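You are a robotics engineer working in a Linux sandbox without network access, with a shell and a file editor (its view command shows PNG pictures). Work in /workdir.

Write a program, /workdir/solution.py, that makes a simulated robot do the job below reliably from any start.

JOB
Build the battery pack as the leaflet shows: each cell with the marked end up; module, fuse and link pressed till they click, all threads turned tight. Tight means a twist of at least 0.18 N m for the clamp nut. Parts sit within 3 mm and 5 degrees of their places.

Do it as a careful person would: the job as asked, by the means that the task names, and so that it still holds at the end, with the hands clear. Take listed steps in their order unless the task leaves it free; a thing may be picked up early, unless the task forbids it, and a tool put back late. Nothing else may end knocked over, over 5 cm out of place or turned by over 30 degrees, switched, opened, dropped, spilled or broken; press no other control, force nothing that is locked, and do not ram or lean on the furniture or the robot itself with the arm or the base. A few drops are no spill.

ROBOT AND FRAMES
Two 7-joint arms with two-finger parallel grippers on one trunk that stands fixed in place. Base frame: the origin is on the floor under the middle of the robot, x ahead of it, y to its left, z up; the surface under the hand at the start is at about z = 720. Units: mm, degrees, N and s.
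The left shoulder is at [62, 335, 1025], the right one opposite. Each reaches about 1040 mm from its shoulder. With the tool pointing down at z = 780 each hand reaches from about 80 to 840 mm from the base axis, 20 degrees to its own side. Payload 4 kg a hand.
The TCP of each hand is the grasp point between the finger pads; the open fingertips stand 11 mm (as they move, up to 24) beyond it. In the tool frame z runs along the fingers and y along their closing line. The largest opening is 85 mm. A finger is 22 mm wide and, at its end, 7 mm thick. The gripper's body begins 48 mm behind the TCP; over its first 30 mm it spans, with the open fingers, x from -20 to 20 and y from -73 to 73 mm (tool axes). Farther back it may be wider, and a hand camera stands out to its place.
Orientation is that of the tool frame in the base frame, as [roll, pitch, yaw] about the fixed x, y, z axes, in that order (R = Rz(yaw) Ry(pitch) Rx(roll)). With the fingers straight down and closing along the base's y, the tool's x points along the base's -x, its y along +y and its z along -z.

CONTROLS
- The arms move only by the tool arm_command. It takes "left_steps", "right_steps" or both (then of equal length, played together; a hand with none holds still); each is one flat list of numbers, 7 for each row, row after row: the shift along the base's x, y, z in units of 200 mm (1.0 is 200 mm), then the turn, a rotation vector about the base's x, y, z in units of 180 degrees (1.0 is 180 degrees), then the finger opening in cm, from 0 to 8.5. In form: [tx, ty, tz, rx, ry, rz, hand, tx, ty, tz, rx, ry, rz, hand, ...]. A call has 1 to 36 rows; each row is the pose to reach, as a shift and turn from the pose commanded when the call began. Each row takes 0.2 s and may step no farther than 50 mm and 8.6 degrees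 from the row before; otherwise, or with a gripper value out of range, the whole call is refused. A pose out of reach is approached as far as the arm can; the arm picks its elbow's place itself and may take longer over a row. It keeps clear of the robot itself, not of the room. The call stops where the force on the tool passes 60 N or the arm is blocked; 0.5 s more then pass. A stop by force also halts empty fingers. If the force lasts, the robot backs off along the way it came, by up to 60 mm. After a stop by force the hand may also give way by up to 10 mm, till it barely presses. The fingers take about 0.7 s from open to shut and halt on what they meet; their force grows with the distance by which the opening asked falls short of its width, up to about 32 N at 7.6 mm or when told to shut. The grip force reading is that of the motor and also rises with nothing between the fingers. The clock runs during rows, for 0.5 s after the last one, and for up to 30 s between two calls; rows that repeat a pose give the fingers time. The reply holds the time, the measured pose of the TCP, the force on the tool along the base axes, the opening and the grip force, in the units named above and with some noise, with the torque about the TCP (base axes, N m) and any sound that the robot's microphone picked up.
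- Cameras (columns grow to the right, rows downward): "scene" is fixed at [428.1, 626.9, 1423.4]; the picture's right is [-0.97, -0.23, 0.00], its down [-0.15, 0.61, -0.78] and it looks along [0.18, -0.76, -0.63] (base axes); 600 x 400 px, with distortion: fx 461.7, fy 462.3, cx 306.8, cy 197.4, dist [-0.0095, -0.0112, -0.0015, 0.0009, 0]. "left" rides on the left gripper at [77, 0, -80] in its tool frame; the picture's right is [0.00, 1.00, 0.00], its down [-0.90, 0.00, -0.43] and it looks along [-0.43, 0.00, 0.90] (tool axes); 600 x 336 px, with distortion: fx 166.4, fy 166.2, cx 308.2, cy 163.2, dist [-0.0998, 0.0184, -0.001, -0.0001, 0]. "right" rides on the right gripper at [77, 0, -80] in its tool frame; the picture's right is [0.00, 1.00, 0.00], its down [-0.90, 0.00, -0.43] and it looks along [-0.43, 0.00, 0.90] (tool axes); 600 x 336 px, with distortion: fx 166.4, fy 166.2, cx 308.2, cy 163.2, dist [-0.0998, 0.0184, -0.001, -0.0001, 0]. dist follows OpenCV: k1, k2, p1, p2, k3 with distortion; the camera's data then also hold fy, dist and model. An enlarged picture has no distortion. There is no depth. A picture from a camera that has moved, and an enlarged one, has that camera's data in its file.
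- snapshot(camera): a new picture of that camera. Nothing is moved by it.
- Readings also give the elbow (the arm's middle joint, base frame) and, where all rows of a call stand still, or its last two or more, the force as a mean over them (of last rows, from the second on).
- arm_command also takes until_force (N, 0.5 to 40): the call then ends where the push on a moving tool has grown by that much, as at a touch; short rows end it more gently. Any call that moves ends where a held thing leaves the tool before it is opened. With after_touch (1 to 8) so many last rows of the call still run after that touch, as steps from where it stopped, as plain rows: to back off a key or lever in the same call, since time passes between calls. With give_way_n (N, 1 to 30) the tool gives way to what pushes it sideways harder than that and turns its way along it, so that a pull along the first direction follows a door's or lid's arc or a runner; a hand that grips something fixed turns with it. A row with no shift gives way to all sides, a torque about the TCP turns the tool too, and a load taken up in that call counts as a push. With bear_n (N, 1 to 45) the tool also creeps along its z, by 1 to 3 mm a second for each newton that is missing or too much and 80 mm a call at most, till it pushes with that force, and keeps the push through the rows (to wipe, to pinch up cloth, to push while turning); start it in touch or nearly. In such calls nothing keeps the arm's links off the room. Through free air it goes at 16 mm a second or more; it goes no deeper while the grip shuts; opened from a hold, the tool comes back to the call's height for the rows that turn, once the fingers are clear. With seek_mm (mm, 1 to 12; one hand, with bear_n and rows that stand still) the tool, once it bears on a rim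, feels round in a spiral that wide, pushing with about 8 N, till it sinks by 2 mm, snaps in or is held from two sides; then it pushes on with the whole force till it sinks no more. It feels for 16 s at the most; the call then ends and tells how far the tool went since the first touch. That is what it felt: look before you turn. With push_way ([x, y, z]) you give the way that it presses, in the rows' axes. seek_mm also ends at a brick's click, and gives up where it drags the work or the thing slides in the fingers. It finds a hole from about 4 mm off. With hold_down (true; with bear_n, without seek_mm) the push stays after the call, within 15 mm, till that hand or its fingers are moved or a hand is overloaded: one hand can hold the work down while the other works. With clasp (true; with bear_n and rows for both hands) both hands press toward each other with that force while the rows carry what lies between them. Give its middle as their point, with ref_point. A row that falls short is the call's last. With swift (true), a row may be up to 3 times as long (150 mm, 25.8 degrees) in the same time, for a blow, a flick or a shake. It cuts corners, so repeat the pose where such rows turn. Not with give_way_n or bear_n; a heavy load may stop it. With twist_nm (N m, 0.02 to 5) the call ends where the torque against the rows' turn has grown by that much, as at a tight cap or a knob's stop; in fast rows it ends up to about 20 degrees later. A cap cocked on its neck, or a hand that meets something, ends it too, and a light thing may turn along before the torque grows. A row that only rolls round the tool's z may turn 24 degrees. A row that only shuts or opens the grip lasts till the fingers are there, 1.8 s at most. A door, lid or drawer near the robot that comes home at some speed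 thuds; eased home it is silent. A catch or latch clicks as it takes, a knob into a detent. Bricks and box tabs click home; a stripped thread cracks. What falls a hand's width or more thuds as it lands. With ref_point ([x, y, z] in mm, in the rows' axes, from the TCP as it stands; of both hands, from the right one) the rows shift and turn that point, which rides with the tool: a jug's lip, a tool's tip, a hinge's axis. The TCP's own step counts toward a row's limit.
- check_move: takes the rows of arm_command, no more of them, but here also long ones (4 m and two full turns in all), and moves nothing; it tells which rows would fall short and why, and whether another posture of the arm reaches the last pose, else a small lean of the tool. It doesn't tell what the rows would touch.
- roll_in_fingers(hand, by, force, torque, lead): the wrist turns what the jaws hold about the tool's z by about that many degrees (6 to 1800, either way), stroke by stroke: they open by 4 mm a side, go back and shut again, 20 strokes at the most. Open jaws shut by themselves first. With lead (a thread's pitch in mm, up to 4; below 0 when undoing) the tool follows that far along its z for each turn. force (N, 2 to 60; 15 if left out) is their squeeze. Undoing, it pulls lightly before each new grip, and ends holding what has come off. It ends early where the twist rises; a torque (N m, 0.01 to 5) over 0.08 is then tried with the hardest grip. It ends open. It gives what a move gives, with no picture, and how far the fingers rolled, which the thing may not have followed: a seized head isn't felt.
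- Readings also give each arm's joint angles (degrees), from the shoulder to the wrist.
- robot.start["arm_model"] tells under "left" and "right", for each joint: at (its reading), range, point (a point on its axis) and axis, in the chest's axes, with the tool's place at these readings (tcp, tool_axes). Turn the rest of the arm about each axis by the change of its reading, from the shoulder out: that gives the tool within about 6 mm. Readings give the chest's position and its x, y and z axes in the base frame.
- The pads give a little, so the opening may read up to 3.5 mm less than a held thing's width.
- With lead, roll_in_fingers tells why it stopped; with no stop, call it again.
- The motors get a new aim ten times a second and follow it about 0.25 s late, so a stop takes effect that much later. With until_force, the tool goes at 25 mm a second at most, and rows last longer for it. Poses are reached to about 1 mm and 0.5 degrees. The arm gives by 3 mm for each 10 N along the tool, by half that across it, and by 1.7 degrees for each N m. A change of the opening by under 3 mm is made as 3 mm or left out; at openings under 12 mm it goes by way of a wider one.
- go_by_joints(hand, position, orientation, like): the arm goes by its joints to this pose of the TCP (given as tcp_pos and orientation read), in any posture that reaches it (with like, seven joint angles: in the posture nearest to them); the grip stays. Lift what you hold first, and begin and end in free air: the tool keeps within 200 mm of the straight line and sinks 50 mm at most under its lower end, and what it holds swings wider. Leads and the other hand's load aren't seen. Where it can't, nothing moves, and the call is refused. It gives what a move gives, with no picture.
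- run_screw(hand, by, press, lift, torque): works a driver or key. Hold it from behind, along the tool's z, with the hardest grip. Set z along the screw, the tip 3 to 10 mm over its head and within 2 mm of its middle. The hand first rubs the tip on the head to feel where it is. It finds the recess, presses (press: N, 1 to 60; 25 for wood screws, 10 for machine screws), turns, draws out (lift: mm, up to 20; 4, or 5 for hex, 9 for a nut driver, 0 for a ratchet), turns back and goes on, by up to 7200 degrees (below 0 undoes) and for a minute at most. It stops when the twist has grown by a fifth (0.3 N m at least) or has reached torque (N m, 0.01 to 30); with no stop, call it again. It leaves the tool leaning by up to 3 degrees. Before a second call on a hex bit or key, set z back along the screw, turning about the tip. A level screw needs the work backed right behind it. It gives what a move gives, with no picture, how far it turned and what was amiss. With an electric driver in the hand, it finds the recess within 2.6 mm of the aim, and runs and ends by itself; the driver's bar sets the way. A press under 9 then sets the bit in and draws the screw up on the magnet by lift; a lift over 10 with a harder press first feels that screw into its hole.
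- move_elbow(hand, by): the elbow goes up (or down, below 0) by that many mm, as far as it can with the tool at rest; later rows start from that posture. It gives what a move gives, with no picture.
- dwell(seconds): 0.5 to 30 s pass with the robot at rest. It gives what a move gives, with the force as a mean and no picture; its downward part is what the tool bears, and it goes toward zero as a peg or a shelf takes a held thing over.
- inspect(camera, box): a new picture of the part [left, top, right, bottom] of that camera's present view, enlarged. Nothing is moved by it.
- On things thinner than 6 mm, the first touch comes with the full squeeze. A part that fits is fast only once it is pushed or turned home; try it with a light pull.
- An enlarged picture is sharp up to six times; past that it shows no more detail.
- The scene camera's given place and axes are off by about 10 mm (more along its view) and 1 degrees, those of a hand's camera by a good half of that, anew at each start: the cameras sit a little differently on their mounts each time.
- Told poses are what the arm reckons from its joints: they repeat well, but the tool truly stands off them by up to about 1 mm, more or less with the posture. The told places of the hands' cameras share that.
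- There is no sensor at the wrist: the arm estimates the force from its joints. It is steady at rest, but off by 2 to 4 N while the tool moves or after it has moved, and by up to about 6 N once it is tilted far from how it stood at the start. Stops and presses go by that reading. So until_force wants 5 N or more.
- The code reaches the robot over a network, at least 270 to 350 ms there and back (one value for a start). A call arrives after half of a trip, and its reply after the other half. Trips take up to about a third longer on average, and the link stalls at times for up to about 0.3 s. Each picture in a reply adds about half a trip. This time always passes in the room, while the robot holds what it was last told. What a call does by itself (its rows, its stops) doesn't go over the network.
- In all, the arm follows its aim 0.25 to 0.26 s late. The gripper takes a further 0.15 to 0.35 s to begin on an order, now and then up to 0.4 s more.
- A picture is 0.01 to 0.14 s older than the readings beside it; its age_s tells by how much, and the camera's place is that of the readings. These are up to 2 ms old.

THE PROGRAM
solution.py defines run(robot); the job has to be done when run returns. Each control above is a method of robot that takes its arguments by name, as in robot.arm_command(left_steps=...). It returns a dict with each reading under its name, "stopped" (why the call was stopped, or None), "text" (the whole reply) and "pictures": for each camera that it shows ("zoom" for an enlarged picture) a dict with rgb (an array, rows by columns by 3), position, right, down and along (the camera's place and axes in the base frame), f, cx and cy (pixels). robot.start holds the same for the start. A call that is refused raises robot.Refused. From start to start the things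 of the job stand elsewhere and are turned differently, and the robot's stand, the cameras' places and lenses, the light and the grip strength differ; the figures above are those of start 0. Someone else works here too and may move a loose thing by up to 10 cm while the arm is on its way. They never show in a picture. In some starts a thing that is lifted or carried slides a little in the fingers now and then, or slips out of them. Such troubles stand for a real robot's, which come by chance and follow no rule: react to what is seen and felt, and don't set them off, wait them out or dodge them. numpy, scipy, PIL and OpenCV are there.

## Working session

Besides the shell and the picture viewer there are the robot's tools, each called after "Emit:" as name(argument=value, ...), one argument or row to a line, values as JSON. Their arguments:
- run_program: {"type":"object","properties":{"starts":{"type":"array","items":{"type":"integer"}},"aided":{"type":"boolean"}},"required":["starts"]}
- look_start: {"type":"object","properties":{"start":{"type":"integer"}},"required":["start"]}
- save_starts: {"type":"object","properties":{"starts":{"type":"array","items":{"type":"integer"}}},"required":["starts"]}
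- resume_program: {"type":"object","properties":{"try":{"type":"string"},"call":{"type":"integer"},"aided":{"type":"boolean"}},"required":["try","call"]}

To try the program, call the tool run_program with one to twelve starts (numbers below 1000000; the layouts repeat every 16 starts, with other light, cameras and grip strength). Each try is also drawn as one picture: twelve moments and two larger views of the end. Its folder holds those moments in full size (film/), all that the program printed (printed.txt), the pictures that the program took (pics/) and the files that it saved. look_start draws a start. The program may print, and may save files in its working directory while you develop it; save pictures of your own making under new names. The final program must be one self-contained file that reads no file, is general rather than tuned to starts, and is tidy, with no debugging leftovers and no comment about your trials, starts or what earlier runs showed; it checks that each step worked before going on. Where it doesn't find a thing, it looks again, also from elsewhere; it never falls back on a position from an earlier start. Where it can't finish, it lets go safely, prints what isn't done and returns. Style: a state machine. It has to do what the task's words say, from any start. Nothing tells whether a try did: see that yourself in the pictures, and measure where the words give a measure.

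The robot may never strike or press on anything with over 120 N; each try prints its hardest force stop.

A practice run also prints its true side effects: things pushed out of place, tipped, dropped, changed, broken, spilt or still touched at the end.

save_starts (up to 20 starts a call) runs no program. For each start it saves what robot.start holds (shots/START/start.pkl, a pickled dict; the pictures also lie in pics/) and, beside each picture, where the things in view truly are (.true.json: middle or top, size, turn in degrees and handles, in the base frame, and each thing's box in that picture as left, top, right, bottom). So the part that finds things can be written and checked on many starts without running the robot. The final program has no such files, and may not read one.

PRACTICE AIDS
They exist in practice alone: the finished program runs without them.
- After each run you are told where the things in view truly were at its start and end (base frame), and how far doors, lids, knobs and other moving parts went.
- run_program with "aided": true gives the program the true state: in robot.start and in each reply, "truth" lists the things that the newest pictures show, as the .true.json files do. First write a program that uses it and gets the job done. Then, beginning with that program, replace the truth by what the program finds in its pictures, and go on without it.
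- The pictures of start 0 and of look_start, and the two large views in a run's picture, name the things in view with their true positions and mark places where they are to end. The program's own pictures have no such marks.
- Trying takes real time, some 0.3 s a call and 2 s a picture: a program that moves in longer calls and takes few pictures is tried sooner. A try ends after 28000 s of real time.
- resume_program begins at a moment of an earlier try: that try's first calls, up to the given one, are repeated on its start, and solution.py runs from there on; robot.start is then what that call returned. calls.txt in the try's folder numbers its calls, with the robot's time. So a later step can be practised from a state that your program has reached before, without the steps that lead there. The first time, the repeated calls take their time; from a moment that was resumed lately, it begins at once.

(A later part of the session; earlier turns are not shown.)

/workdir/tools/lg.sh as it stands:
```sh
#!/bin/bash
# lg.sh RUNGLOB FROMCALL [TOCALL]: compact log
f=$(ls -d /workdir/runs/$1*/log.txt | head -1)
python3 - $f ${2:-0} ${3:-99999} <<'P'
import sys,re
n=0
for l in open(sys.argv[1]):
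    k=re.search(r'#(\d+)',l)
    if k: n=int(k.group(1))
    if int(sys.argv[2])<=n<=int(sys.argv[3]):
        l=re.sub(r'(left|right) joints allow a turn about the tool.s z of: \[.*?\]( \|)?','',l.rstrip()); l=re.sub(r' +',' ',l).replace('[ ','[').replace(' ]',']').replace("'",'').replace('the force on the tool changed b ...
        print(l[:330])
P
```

View /tmp/fit.png

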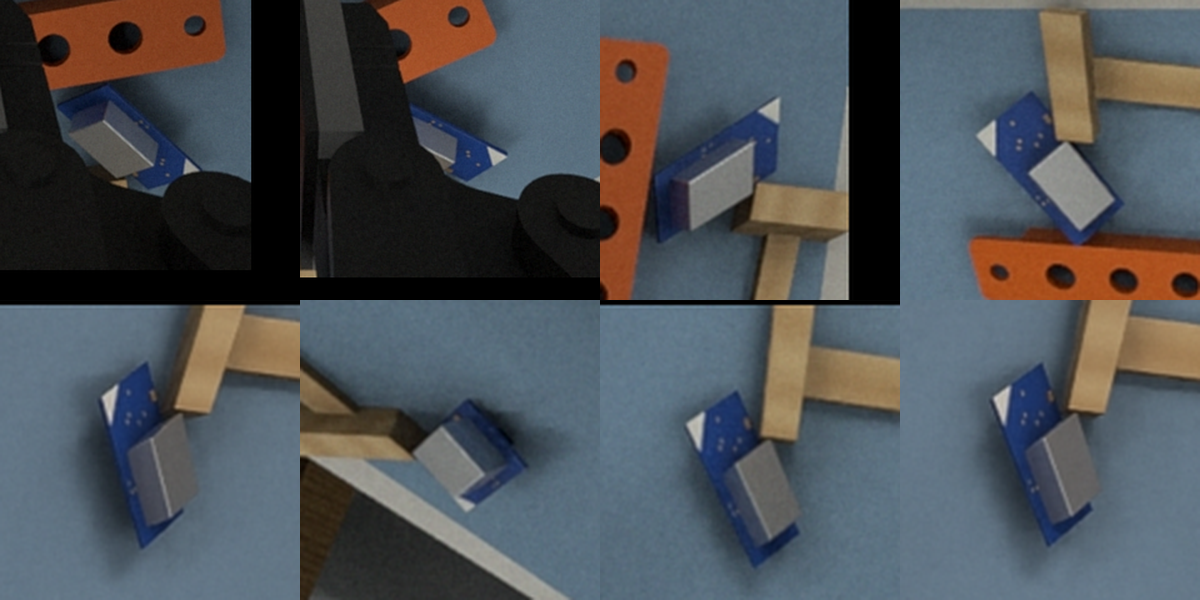

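```bash
cd /workdir; tools/lg.sh 027_start322 536 562 | sed 's/tq \[[^]]*\] //; s/(clamp.*(module/(module/' | grep -v "^CHOOSE" | cut -c1-200; echo; tools/lg.sh 027_start324 514 545 | sed 's/tq \[[^]]*\] //; s/(clamp.*(module/(module/' | cut -c1-200 | head -32
```

```text
 #539 t1489 r p[622.1 -14.9 864.5] w28.7 F[0 0 -2] j[-3 55 33 89]
 #540 t1491 r p[621.8 -15.1 819.2] w28.7 F[0 0 0] j[2 58 28 83]
 #541 t1494 r {uf8} p[622.2 -14.8 778.8] w28.7 F[1 -1 0] j[6 62 23 76]
 #542 t1496 r {uf9} p[623.1 -14.9 774.] w28.7 F[1 0 1] j[8 63 22 75] STOP8: TOUCH
 #543 t1499 r {bear_n: 9} p[623.2 -14.8 773.9] w28.7 F[-3 -3 9] j[7 63 22 75]
 #544 t1507 r {bear_n: 9, seek_mm: 4} p[622.8 -14.8 771.4] w28.7 F[0 1 -1] j[8 64 22 74] the right tool went since the first touch: [-0.1, 0.1, -2.3] | STOP2: it sank and bears again, or is held from 
PRESS #544 t1507
 #545 t1510 r {bear_n: 18} p[622.8 -14.8 770.2] w28.7 F[-8 -4 18] j[9 65 21 72]
 #546 t1513 r {bear_n: 28} p[624.4 -15.1 768.9] w28.7 F[-12 -6 28] j[11 66 20 70]
RELEASE #546 t1513
 #547 t1515 r p[624.2 -15. 769.] w34.6 F[-1 0 -1] j[11 66 20 70]
 #548 t1518 r p[623.3 -15.1 809.] w34.6 F[0 0 -2] j[3 60 27 80]
 fit 549_o34 release fuse step [-3.79 0.54 -0.03 -0. -0. 0.06] [1.] err [-0.27 1.09 -0.77] tilt 1.9/0
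PRESS_HOME #549 t1518
 #551 t1525 r p[605.5 -16.2 899.] w0.0 F[-1 0 -2] j[16 -6 49 -18]
 label (8, array([-1.18, -1.01, -0.27, 0.4]))
 #554 t1529 r p[644.1 -17. 849.] w0.0 F[0 0 -1] j[14 -7 46 -16]
 #555 t1530 r p[644.4 -17.3 814.7] w0.0 F[-1 0 1] j[14 -8 42 -16]
 #556 t1534 r {uf8} p[644.9 -17.2 793.9] w0.0 F[0 0 0] j[13 -8 39 -16] STOP12: TOUCH
 #557 t1538 r {bear_n: 20} p[646.6 -17.3 793.6] w0.0 F[-6 -4 20] j[13 -8 39 -16]
 #558 t1541 r {bear_n: 32} p[647. -17.1 793.4] w0.0 F[-10 -7 31] j[13 -8 39 -16]
 #559 t1545 r {bear_n: 45} p[647.5 -16.9 793.] w0.0 F[-15 -10 46] j[13 -8 39 -16]
 #560 t1548 r p[643.7 -17. 817.8] w0.0 F[-1 0 -3] j[14 -7 42 -16]
PRINT Setback in press_home: the fuse does not click home
 truth [(cradle, [669, -9, 765], 0), (cell, [693, 24, 764], 0), (cell, [686, -47, 764], 180), (cell, [683, -71, 764], 0), (cell, [695, 48, 764], 180), (cell, [688, -23, 764], 0), (cell, [691, 0, 764],
RECOVER #560 t1548
 #561 t1550 r p[644.2 -17.3 878.5] w0.0 F[-1 -1 -1] j[14 -6 50 -16]
 #562 t1551 l p[401.4 520.1 1020.4] w33.9 F[2 0 0] j[-43 12 72 166]

 #517 t1460 r p[651.7 49. 868.] w24.2 F[-1 -2 0] j[9 1 58 -36]
 #518 t1461 r p[652.1 49.2 824.] w24.2 F[-1 -1 -1] j[9 1 53 -36]
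 #519 t1464 r {uf8} p[651.9 48.9 777.4] w24.2 F[-1 -2 -2] j[9 1 48 -37]
 #520 t1467 r {uf9} p[651.9 50. 775.4] w24.2 F[0 -2 1] j[9 1 48 -37] STOP7: TOUCH
 #521 t1470 r {bear_n: 9} p[651.9 50.2 775.] w24.2 F[-4 -4 9] j[9 1 48 -37]
 #522 t1487 r {bear_n: 9, seek_mm: 4} p[647.4 52.3 774.4] w24.2 F[-9 -6 11] j[10 1 49 -38] the right tool went since the first touch: [-4.6, 2.3, -0.6]
PRESS #522 t1487
 #523 t1490 r {bear_n: 18} p[647.4 52.3 774.2] w24.2 F[-12 -8 18] j[10 1 48 -38]
 #524 t1492 r {bear_n: 28} p[648.7 52.2 771.2] w24.2 F[-14 -13 29] j[10 1 48 -38]
RELEASE #524 t1492
 #525 t1495 r p[648.8 52.1 771.2] w29.6 F[-1 -2 0] j[10 1 48 -38]
 #526 t1498 r p[649.2 54.3 811.3] w29.6 F[-2 -3 0] j[10 1 52 -38]
 fit 527_o32 release guard module step [-1.82 -1.15 0.01 0. 0. 0.84] [0.98] err [-0.37 -1.1 -1.08] tilt 0.3/1
CHOOSE #527 t1498
PRESS_HOME #527 t1498
 #529 t1505 r p[399.5 -519.6 1019.3] w29.6 F[-2 -1 -1] j[-62 21 74 157]
 #531 t1512 l p[616.4 51.8 888.6] w0.0 F[1 -2 -1] j[-12 21 50 -44]
 label (8, array([-0.38, -1.19, 0.09, 0.08]))
 #534 t1516 l p[655.4 50.9 838.9] w0.0 F[3 -2 0] j[-11 21 48 -43]
 #535 t1517 l p[655.9 50.2 800.5] w0.0 F[2 -2 1] j[-10 22 43 -44]
 #536 t1520 l {uf8} p[655.7 49.2 779.2] w0.0 F[2 -1 6] j[-9 22 40 -45]
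 #537 t1524 l {bear_n: 20} p[656.9 49.2 778.3] w0.0 F[-2 2 21] j[-9 22 40 -45]
 #538 t1528 l {bear_n: 32} p[657. 49.2 778.1] w0.0 F[-7 4 32] j[-9 22 40 -45]
 #539 t1532 l {bear_n: 45} p[657.1 49.1 777.9] w0.0 F[-13 8 45] j[-8 22 40 -45]
 #540 t1534 l p[655.1 50.6 805.2] w0.0 F[2 -3 0] j[-9 21 43 -43]
CHOOSE #540 t1534
EXAMINE #540 t1534
 #542 t1541 l p[399.7 519.7 1020.8] w0.0 F[1 -1 -1] j[-72 28 77 151]
 #544 t1546 r p[528.3 -210.6 866.9] w85.0 F[0 -2 -1] j[-46 52 41 118]
```

```bash
cd /workdir; ls; ls src tools; wc -l src/*.py
```

```text
pics
runs
shots
solution.py
src
start0
tools
v
src:
a_base.py
b_parts.py
c_view.py
c_vision.py
c_zbench.py
d_hand.py
e_plan.py
f_world.py
g_build.py

tools:
__pycache__
at.sh
cal.pkl
calload.py
ck.py
dev.py
devrun.py
exp2.py
exp_base.py
exp_cal.py
geo.py
holds.py
lg.sh
meas.py
mont.py
near.py
opt.json
opt.sh
pal.npy
plotw.py
py
showfit.py
sm.sh
t_cal.py
t_close.py
t_dims.py
t_find.py
t_mod.py
t_pad.py
t_plan.py
t_strip.py
t_world.py
world.pkl
x0_right.npy
  147 src/a_base.py
  179 src/b_parts.py
  106 src/c_view.py
  322 src/c_vision.py
  109 src/c_zbench.py
  203 src/d_hand.py
  218 src/e_plan.py
  141 src/f_world.py
  466 src/g_build.py
 1891 total
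026_start3: whole job done (in pieces). recover/move_back/ghosts/shunned written. Link snap 20-32N. Next: broad aided runs (starts 320+layout), look at slips.
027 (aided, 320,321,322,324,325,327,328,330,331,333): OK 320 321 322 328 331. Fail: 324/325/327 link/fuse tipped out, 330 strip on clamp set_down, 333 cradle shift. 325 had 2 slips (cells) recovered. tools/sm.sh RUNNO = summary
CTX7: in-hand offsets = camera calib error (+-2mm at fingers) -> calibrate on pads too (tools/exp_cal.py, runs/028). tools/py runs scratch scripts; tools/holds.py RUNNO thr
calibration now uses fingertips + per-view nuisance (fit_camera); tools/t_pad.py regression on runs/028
```

```bash
cd /workdir; cat src/a_base.py src/b_parts.py src/c_view.py
```

```text
"""Builds the battery pack with two arms, guided by their hand cameras.

Lengths are in mm, angles in degrees, forces in N. A pose is a 4 x 4 matrix. The cradle's frame
lies in the middle of its label: x points from the sockets to the cells, y along the row, z up.
"""
import itertools
import re
from dataclasses import dataclass, field
from functools import cached_property

import cv2
import numpy as np
from numpy.linalg import inv, norm
from scipy.optimize import least_squares
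from scipy.spatial import cKDTree
from scipy.spatial.transform import Rotation

TABLE = 720.0
UP = np.array([0.0, 0.0, 1.0])
NO_LOAD = np.zeros((0, 3))


class Setback(Exception):
    """A step did not work; the state machine looks round and tries again."""


# ---------------------------------------------------------------- geometry

def frame(x=0.0, y=0.0, z=0.0, roll=0.0, pitch=0.0, yaw=0.0):
    pose = np.eye(4)
    pose[:3, :3] = Rotation.from_euler("xyz", [roll, pitch, yaw], degrees=True).as_matrix()
    pose[:3, 3] = x, y, z
    return pose


def pointing(point, yaw=0.0, lean=0.0):
    """Tool pose with the fingers down; a positive lean lowers the camera's side."""
    return frame(*point, pitch=180 - lean, yaw=yaw)


def apply(pose, points):
    return np.asarray(points, float) @ pose[:3, :3].T + pose[:3, 3]


def shifted(pose, shift):
    pose = pose.copy()
    pose[:3, 3] += shift
    return pose


def stepped(pose, step):
    """The pose shifted by step[:3] and turned about its own origin by the rotation vector step[3:]."""
    pose = shifted(pose, step[:3])
    pose[:3, :3] = cv2.Rodrigues(np.radians(np.asarray(step[3:], float)))[0] @ pose[:3, :3]
    return pose


def step_between(start, end):
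    turn = Rotation.from_matrix(end[:3, :3] @ start[:3, :3].T).as_rotvec(degrees=True)
    return np.r_[end[:3, 3] - start[:3, 3], turn]


def unit(vectors):
    return vectors / np.maximum(norm(vectors, axis=-1, keepdims=True), 1e-9)


def dot(a, b):
    return np.sum(a * b, axis=-1)


def angle(a, b):
    return np.degrees(np.arccos(np.clip(dot(unit(a), unit(b)), -1, 1)))


def angle_about(axis, a, b):
    return np.degrees(np.arctan2(dot(axis, np.cross(a, b)), dot(a, b)))


def heading(pose):
    return np.degrees(np.arctan2(pose[1, 0], pose[0, 0]))


def spaced(low, high, gap):
    return np.linspace(low, high, int(np.ceil((high - low) / gap)) + 1)


def grid(*axes):
    return np.stack(np.meshgrid(*axes, indexing="ij"), -1).reshape(-1, len(axes)).astype(float)


def sample(items, most):
    return items[np.random.default_rng(0).permutation(len(items))[:most]]


def excess(value, start, span):
    """A penalty that begins at start and is 1 a span further on."""
    return np.maximum((value - start) / span, 0) ** 2


# ---------------------------------------------------------------- the gripper's shape

def tip_length(opening):
    """How far the fingertips stand beyond the TCP."""
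    return np.interp(opening, [0, 20, 40, 60, 85], [24.3, 24.3, 22.8, 19.0, 11.0])


def gripper_boxes(opening, stroke=0.0):
    """Low and high corners of boxes round the gripper as it shuts by the stroke; the pads come first."""
    tip, inner = tip_length(opening - stroke), opening / 2
    finger = [[(-11, inner - stroke / 2, tip - 38), (11, inner + 7.5, tip)],
              [(-7, inner, tip - 38), (7, inner + 12.5, tip - 6.5)],
              [(-14.5, inner, tip - 50), (14.5, inner + 32, tip - 38)],
              [(-20, max(inner - 8, 0), -50), (20, inner + 20, tip - 44)],
              [(-8, inner, -88), (8, max(63, inner + 34), tip - 50)]]
    both = [box for (x0, y0, z0), (x1, y1, z1) in finger
            for box in ([(x0, y0, z0), (x1, y1, z1)], [(x0, -y1, z0), (x1, -y0, z1)])]
    body = [[(-20, -42, -100), (20, 42, -48)], [(-38, -38, -140), (38, 38, -100)],
            [(-46, -46, -310), (46, 46, -140)], [(-55, -25, -118), (-20, 25, -82)],
            [(20, -21, -118), (98, 21, -83)], [(35, -47, -165), (80, 47, -140)]]
    return np.array(both + body, float)


def bounds(points):
    """The box round the points as a list of one box, or of none."""
    return np.array([[points.min(axis=0), points.max(axis=0)]]) if len(points) else np.zeros((0, 2, 3))


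def box_corners(boxes):
    picks = np.array(list(itertools.product((0, 1), repeat=3)))
    return boxes[:, picks, np.arange(3)].reshape(-1, 3)


def box_distance(boxes, points):
    """The smallest distance between any box and any point; negative inside."""
    if not len(points):
        return np.inf
    beyond = np.maximum(boxes[:, None, 0] - points, points - boxes[:, None, 1])
    return (norm(np.maximum(beyond, 0), axis=2) + np.minimum(beyond.max(axis=2), 0)).min()


def crosses(boxes, eye, points):
    """Which lines of sight from the eye to the points pass through a box."""
    rays = np.where(np.abs(points - eye) < 1e-6, 1e-6, points - eye)
    cuts = (boxes[:, None] - eye) / rays[None, :, None]
    enter, leave = cuts.min(axis=2).max(axis=2), cuts.max(axis=2).min(axis=2)
    return ((enter < leave) & (enter < 1) & (leave > 0)).any(axis=0)


# ---------------------------------------------------------------- the parts' shapes

# Hue range, saturation range and value range of each colour once the mat has its known tint.
COLOURS = {
    "red": ((-20, 11), (0.42, 1), (0.1, 2)), "orange": ((11, 33), (0.6, 1), (0.2, 2)),
    "yellow": ((40, 66), (0.6, 1), (0.07, 2)), "wood": ((22, 50), (0.25, 0.6), (0.25, 2)),
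    "green": ((95, 175), (0.28, 1), (0.1, 2)), "blue": ((216, 243), (0.4, 1), (0.16, 2)),
    "purple": ((246, 295), (0.3, 1), (0.12, 2)), "mat": ((190, 228), (0.2, 0.5), (0.33, 2)),
    "pale": ((-60, 300), (0, 0.2), (0.36, 2)), "dark": ((-60, 300), (0, 1), (0, 0.3)),
}
COLOUR_CODE = {name: code for code, name in enumerate(COLOURS, 1)}
VIVID = [COLOUR_CODE[name] for name in ("red", "orange", "yellow", "green", "blue", "purple")]
MAT_TINT = np.array([110.0, 140.0, 165.0])


class Solid:
    """An upright convex prism of one colour."""

    def __init__(self, outline, bottom, top, colour):
        self.outline, self.bottom, self.top, self.colour = np.array(outline, float), bottom, top, colour
        self.corners = np.array([(*point, z) for z in (bottom, top) for point in self.outline])
        self.sides = np.roll(self.outline, -1, axis=0) - self.outline
        flanks = unit(np.c_[self.sides[:, 1], -self.sides[:, 0]])
        self.normals = np.vstack([np.c_[flanks, np.zeros(len(flanks))], UP, -UP])
        self.offsets = np.r_[dot(flanks, self.outline), top, -bottom]

    def depth(self, points):
        """How deep the points lie in the solid; negative outside."""
        return (self.offsets - points @ self.normals.T).min(axis=1)

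    def entry(self, eye, rays):
        """After how many of its lengths each ray from the eye enters the solid; infinite if it misses."""
        slope = rays @ self.normals.T
        cuts = (self.offsets - self.normals @ eye) / np.where(np.abs(slope) < 1e-9, 1e-9, slope)
        enter, leave = np.where(slope < 0, cuts, 0).max(axis=1), np.where(slope < 0, np.inf, cuts).min(axis=1)
        return np.where(enter < leave, enter, np.inf)

    def skin(self, gap, inset=0.0):
        """Points on the surface with their normals, at least inset from the rims."""
        lengths = np.r_[0, np.cumsum(norm(self.sides, axis=1))]
        along = spaced(0, lengths[-1], gap)[:-1] + inset if inset or len(self.sides) > 4 else np.concatenate(
            [spaced(low, high, gap)[:-1] for low, high in zip(lengths, lengths[1:])])
        side = np.minimum(np.searchsorted(lengths, along, "right") - 1, len(self.sides) - 1)
        rim = self.outline[side] + unit(self.sides[side]) * (along - lengths[side])[:, None]
        heights = spaced(self.bottom + inset, self.top - inset, gap) if self.top - self.bottom >= 2 * inset else []
        face = grid(*[spaced(low + inset, max(high - inset, low + inset), gap)
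                      for low, high in zip(self.outline.min(axis=0), self.outline.max(axis=0))])
        face = face[(self.offsets[:-2] - face @ self.normals[:-2, :2].T).min(axis=1) > inset - 0.01]
        layers = [(rim, z, self.normals[side]) for z in heights]
        layers += [(face, self.top, [UP] * len(face)), (face, self.bottom, [-UP] * len(face))]
        return (np.vstack([np.c_[flat, np.full(len(flat), z)] for flat, z, _ in layers]),
                np.vstack([np.reshape(normals, (-1, 3)) for _, _, normals in layers]))


def block(length, width, bottom, top, colour, x=0.0, y=0.0):
    corners = np.array([(-1, -1), (1, -1), (1, 1), (-1, 1)]) * (length / 2, width / 2)
    return Solid(corners + (x, y), bottom, top, colour)


def rod(diameter, bottom, top, colour, x=0.0, y=0.0):
    turns = np.radians(np.arange(0, 360, 15))
    return Solid(np.c_[np.cos(turns), np.sin(turns)] * diameter / 2 + (x, y), bottom, top, colour)


@dataclass(eq=False)
class Kind:
    """What a part looks like. Its frame has z up when it is built in; the first solid is its body."""
    name: str
    solids: list
    period: float = 180.0                       # it is the same after this turn about z; 0 if it is round
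    holes: list = field(default_factory=list)   # upright holes, as solids
    gap: float = 4.0                            # spacing of the points whose colours are compared
    buried: float = -np.inf                     # below this level it may be hidden in a hole
    rests: list = field(default_factory=list)   # how it is found lying: pitch, and height over the table
    falls: list = field(default_factory=list)   # the same for the other ways it may lie after a fall
    lookalikes: list = field(default_factory=lambda: [np.eye(4)])   # turns that leave its outline the same
    pins: bool = False                          # whether the solids after its body are pins

    @property
    def colour(self):
        return self.solids[0].colour

    @cached_property
    def corners(self):
        return np.vstack([solid.corners for solid in self.solids])

    @cached_property
    def points(self):
        """Points all over the part, for keeping the gripper clear of it."""
        return np.vstack([solid.skin(4.0)[0] for solid in self.solids])

    @cached_property
    def spots(self):
        """Points of known colour on the outside, their normals and their colour codes."""
        found = []
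        for solid in (solid for solid in self.solids if solid.colour):
            points, normals = solid.skin(min(self.gap, np.ptp(solid.corners, axis=0).max() / 5), 1.5)
            covered = [other.depth(points + normals * 0.3) > 0 for other in self.solids if other is not solid]
            covered += [hole.depth(points) > -1.5 for hole in self.holes]
            keep = ~np.any(covered + [np.zeros(len(points), bool)], axis=0)
            found.append(np.c_[points, normals, np.full(len(points), COLOUR_CODE[solid.colour])][keep])
        found = np.vstack(found)
        return found[:, :3], found[:, 3:6], found[:, 6].astype(int)

    @cached_property
    def halo(self):
        """Points a little way off the body, where its colour must not show when seen across their normals."""
        points, normals = self.solids[0].skin(2 * self.gap)
        points = points + 6 * normals
        keep = np.all([solid.depth(points) < -3 for solid in self.solids if solid.colour], axis=0)
        if self.size[2] < 2:
            return points[keep & (normals[:, 2] == 0)], normals[keep & (normals[:, 2] == 0)] * 0.55
        return points[keep], normals[keep]

    @cached_property
    def spins(self):
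        return np.array([frame(yaw=yaw) for yaw in np.arange(0, 360, self.period or 15)])

    @cached_property
    def size(self):
        return np.ptp(self.solids[0].corners, axis=0)

    @property
    def long(self):
        return bool(self.size[1] > 100)

    def colours_along(self, eye, rays):
        """The code of the colour that each ray from the eye meets first; 0 for none."""
        entries = [np.full(len(rays), 1e9)] + [solid.entry(eye, rays) for solid in self.solids]
        return np.array([0] + [COLOUR_CODE.get(solid.colour, 0) for solid in self.solids])[np.argmin(entries, axis=0)]

    def turns(self, pitch):
        """The ways in which it can lie with this pitch, as far as they look different."""
        if not self.period and pitch % 180 == 0:
            return [frame(pitch=pitch)]
        step = 4 if self.long else 15
        return [frame(pitch=pitch, yaw=yaw) for yaw in range(0, 360 if self.period != 180 else 180, step)]


SLOT_Y = (np.arange(8) - 3.5) * 24.0
POSTS = (-108.0, 108.0)
ROW_X, POST_TOP, BLOCK_TOP, PLATE = 22.0, 79.0, 24.0, 12.0

CRADLE = Kind("cradle", period=360, gap=7, solids=[
    *[block(12, 21, -0.1, 0.1, "red", 0, y) for y in SLOT_Y[1::2]],
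    *[block(0.2, 21, 8, 20, "red", 8, y) for y in SLOT_Y[1::2]],
    block(14, 26, 0, 10.8, "yellow", -25, -75), block(14, 36, 0, 12.6, None, -25, -12),
    block(11, 36, 0, 7.7, None, -25, 60), block(90, 240, -PLATE, -0.1, "dark", 2),
    block(28, 196, 0, BLOCK_TOP, None, ROW_X + 0.1),
    *[rod(5.8, 0, POST_TOP, None, ROW_X, y) for y in POSTS]])
CELL = Kind(
    "cell", period=0, gap=5, buried=-12, rests=[(0, 32.5), (0, 38.5), (180, 32.5), (180, 38.5)], falls=[(90, 9.2)],
    solids=[rod(18.4, -23, 23, "green"), rod(18.4, 23, 30, "red"), rod(18.4, -30, -23, "dark"),
            rod(18.4, 30, 31.5, "green"), rod(18.4, -32.3, -30, "green"), rod(15.3, 31.5, 31.7, "red"),
            rod(6.4, 31.7, 32.5, None), rod(13.8, -32.5, -32.3, "pale")])
CLAMP = Kind(
    "clamp", gap=9, rests=[(0, 12.5)],
    solids=[block(26.8, 231.6, -2.5, 0, "orange"), block(26, 194.5, -12.7, -2.5, "orange")],
    holes=[*[rod(11, -13, 0, None, 0, y) for y in SLOT_Y], *[rod(7.2, -3, 0, None, 0, y) for y in POSTS]])
STRIP = Kind(
    "contact strip", gap=7, rests=[(0, 4.5), (0, 14), (-24, 10.5), (24, 10.5), (-42, 10), (42, 10)],
    solids=[block(26.2, 231.8, -0.1, 0, "green"), block(26, 231.6, -1.6, -0.1, None), block(20, 15, 0, 12, "pale"),
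            *[block(10, 34, 0, 0.1, None, 0, y) for y in (-72, -24, 24, 72)],
            *[rod(6, -4.5, -1.6, None, 0, y) for y in SLOT_Y]],
    holes=[rod(7.2, -1.6, 0, None, 0, y) for y in POSTS])
NUT = Kind(
    "nut", period=0, rests=[(0, 9.7)],
    solids=[rod(25.5, -4.8, 4.8, "purple"), rod(12, -9.8, -4.8, None)], holes=[rod(6.7, -10, 5, None)])
MODULE = Kind(
    "guard module", period=360, gap=3, rests=[(0, 8.3), (-35, 8.5), (35, 8.5)], lookalikes=[frame(), frame(yaw=180)],
    solids=[block(24, 46, -1.6, 0, "blue"), block(17, 24, 0, 9.1, None, 0, -6), block(17, 24, 9.1, 9.2, "pale", 0, -6),
            Solid([(-12, 23), (-12, 14), (-3, 23)], 0, 0.1, "pale"), block(5, 29.5, -8.4, -1.6, None)])
FUSE = Kind(
    "fuse", rests=[(90, 4.5)], lookalikes=[frame(), frame(roll=180)], pins=True,
    solids=[block(8.6, 28.6, -9.4, 9.4, "red"), *[block(0.8, 8, -20.5, -9.4, None, 0, y) for y in (-8, 8)]])
LINK = Kind(
    "link", rests=[(90, 6)], lookalikes=[frame(roll=roll) for roll in (0, 90, 180, 270)], pins=True,
    solids=[block(11.2, 21.4, -10.5, 10.5, "yellow"), *[rod(3.6, -20.5, -10.5, None, 0, y) for y in (-5.5, 5.5)]])

# ---------------------------------------------------------------- pictures

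HIDDEN = 255


def picture_pose(picture):
    pose = np.eye(4)
    axes = np.array([picture["right"], picture["down"], picture["along"]]).T
    pose[:3, :3], pose[:3, 3] = Rotation.from_matrix(axes).as_matrix(), picture["position"]
    return pose


class Camera:
    """A hand camera: where it is said to sit, the measured correction to that, and its colour cast."""

    def __init__(self, picture, tool):
        self.f, self.centre = picture["f"], np.array([picture["cx"], picture["cy"]])
        self.distortion = picture["dist"][:2]
        self.size = np.array(picture["rgb"].shape[1::-1], float)
        self.told = inv(tool) @ picture_pose(picture)
        self.correction = np.eye(4)
        self.gain = np.ones(3)
        self.rise = 0.0         # how much higher its arm truly stands than it reckons

    @property
    def on_tool(self):
        return self.told @ self.correction

    def box_round(self, tool, points):
        local = apply(inv(tool @ self.on_tool), points)
        flat = np.clip(local[:, :2] / np.maximum(local[:, 2:], 1), -2, 2)
        radius = np.minimum(dot(flat, flat), 4)[:, None]
        pixels = self.centre + self.f * flat * (1 + self.distortion[0] * radius + self.distortion[1] * radius ** 2)
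        low, high = np.clip(pixels.min(axis=0), 0, self.size), np.clip(pixels.max(axis=0), 0, self.size)
        half = np.clip((high - low) / 2 + 2, self.size / 12, self.size / 2)
        middle = np.clip((low + high) / 2, half, self.size - half)
        return np.clip(np.r_[middle - half, middle + half], 0, np.r_[self.size, self.size])


class View:
    """An undistorted picture, with the pose and the opening of the hand that took it."""

    def __init__(self, picture, camera, opening):
        self.rgb, self.f, self.centre = picture["rgb"], picture["f"], np.array([picture["cx"], picture["cy"]])
        self.camera, self.told, self.opening = camera, picture_pose(picture), opening

    @property
    def tool(self):
        return shifted(self.told @ inv(self.camera.told), UP * self.camera.rise)

    @property
    def pose(self):
        return shifted(self.told @ self.camera.correction, UP * self.camera.rise)

    def project(self, points):
        pose = self.pose
        local = (points - pose[:3, 3]) @ pose[:3, :3]
        return self.centre + self.f * local[..., :2] / np.maximum(local[..., 2:], 1e-3)

    def shows(self, points, margin=0.0):
        """Which points lie in the picture, or no more than margin outside it."""
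        half = np.array(self.rgb.shape[1::-1]) / 2
        depth = (points - self.pose[:3, 3]) @ self.pose[:3, 2]
        outside = (np.abs(self.project(points) - half) - half).max(axis=1)
        return (depth > 30) & (outside * depth < margin * self.f)

    @cached_property
    def colours(self):
        """The colour code of each pixel; 0 for none of the known ones, HIDDEN behind the fingers."""
        tinted = cv2.GaussianBlur(self.rgb.astype(np.float32), (0, 0), 0.7) * np.float32(self.camera.gain / 255)
        hsv = cv2.cvtColor(tinted, cv2.COLOR_RGB2HSV)
        hsv[..., 0] = (hsv[..., 0] + 60) % 360 - 60
        codes = np.zeros(hsv.shape[:2], np.uint8)
        for name, ranges in reversed(COLOURS.items()):
            codes[cv2.inRange(hsv, *np.transpose(ranges)) > 0] = COLOUR_CODE[name]
        for box in gripper_boxes(self.opening)[:6] + [[-1.0] * 3, [1.0] * 3]:
            pixels = self.project(apply(self.tool, box_corners(box[None])))
            cv2.fillConvexPoly(codes, cv2.convexHull(pixels.round().astype(np.int32)), HIDDEN)
        return np.pad(codes[1:-1, 1:-1], 1, constant_values=HIDDEN)

    def refresh(self):
        """To be called when the camera's calibration has changed."""
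        self.__dict__.pop("colours", None)

    def colour_at(self, pixels):
        height, width = self.colours.shape
        return self.colours[np.clip(pixels[..., 1] + 0.5, 0, height - 1).astype(int),
                            np.clip(pixels[..., 0] + 0.5, 0, width - 1).astype(int)]

    def rgb_at(self, pixels):
        return cv2.remap(self.rgb, pixels.astype(np.float32), None, cv2.INTER_LINEAR).astype(np.float32)

    def ray_to_height(self, pixels, height):
        rays = np.c_[(pixels - self.centre) / self.f, np.ones(len(pixels))] @ self.pose[:3, :3].T
        return self.pose[:3, 3] + rays * (height - self.pose[2, 3]) / rays[:, 2:]


def balance_colours(camera, views):
    """Sets the camera's gains so that the mat, the commonest bluish thing on the bench, has its tint."""
    bench = grid(spaced(500, 760, 6), spaced(-350, 300, 6), [TABLE])
    seen = np.vstack([view.rgb_at(view.project(bench)[None])[0] for view in views])
    seen = seen[seen.sum(axis=1) > 120]
    blueness = (seen[:, 2] - seen[:, 0]) / seen.sum(axis=1)
    camera.gain = MAT_TINT / np.median(seen[blueness > np.median(blueness)], axis=0)
```

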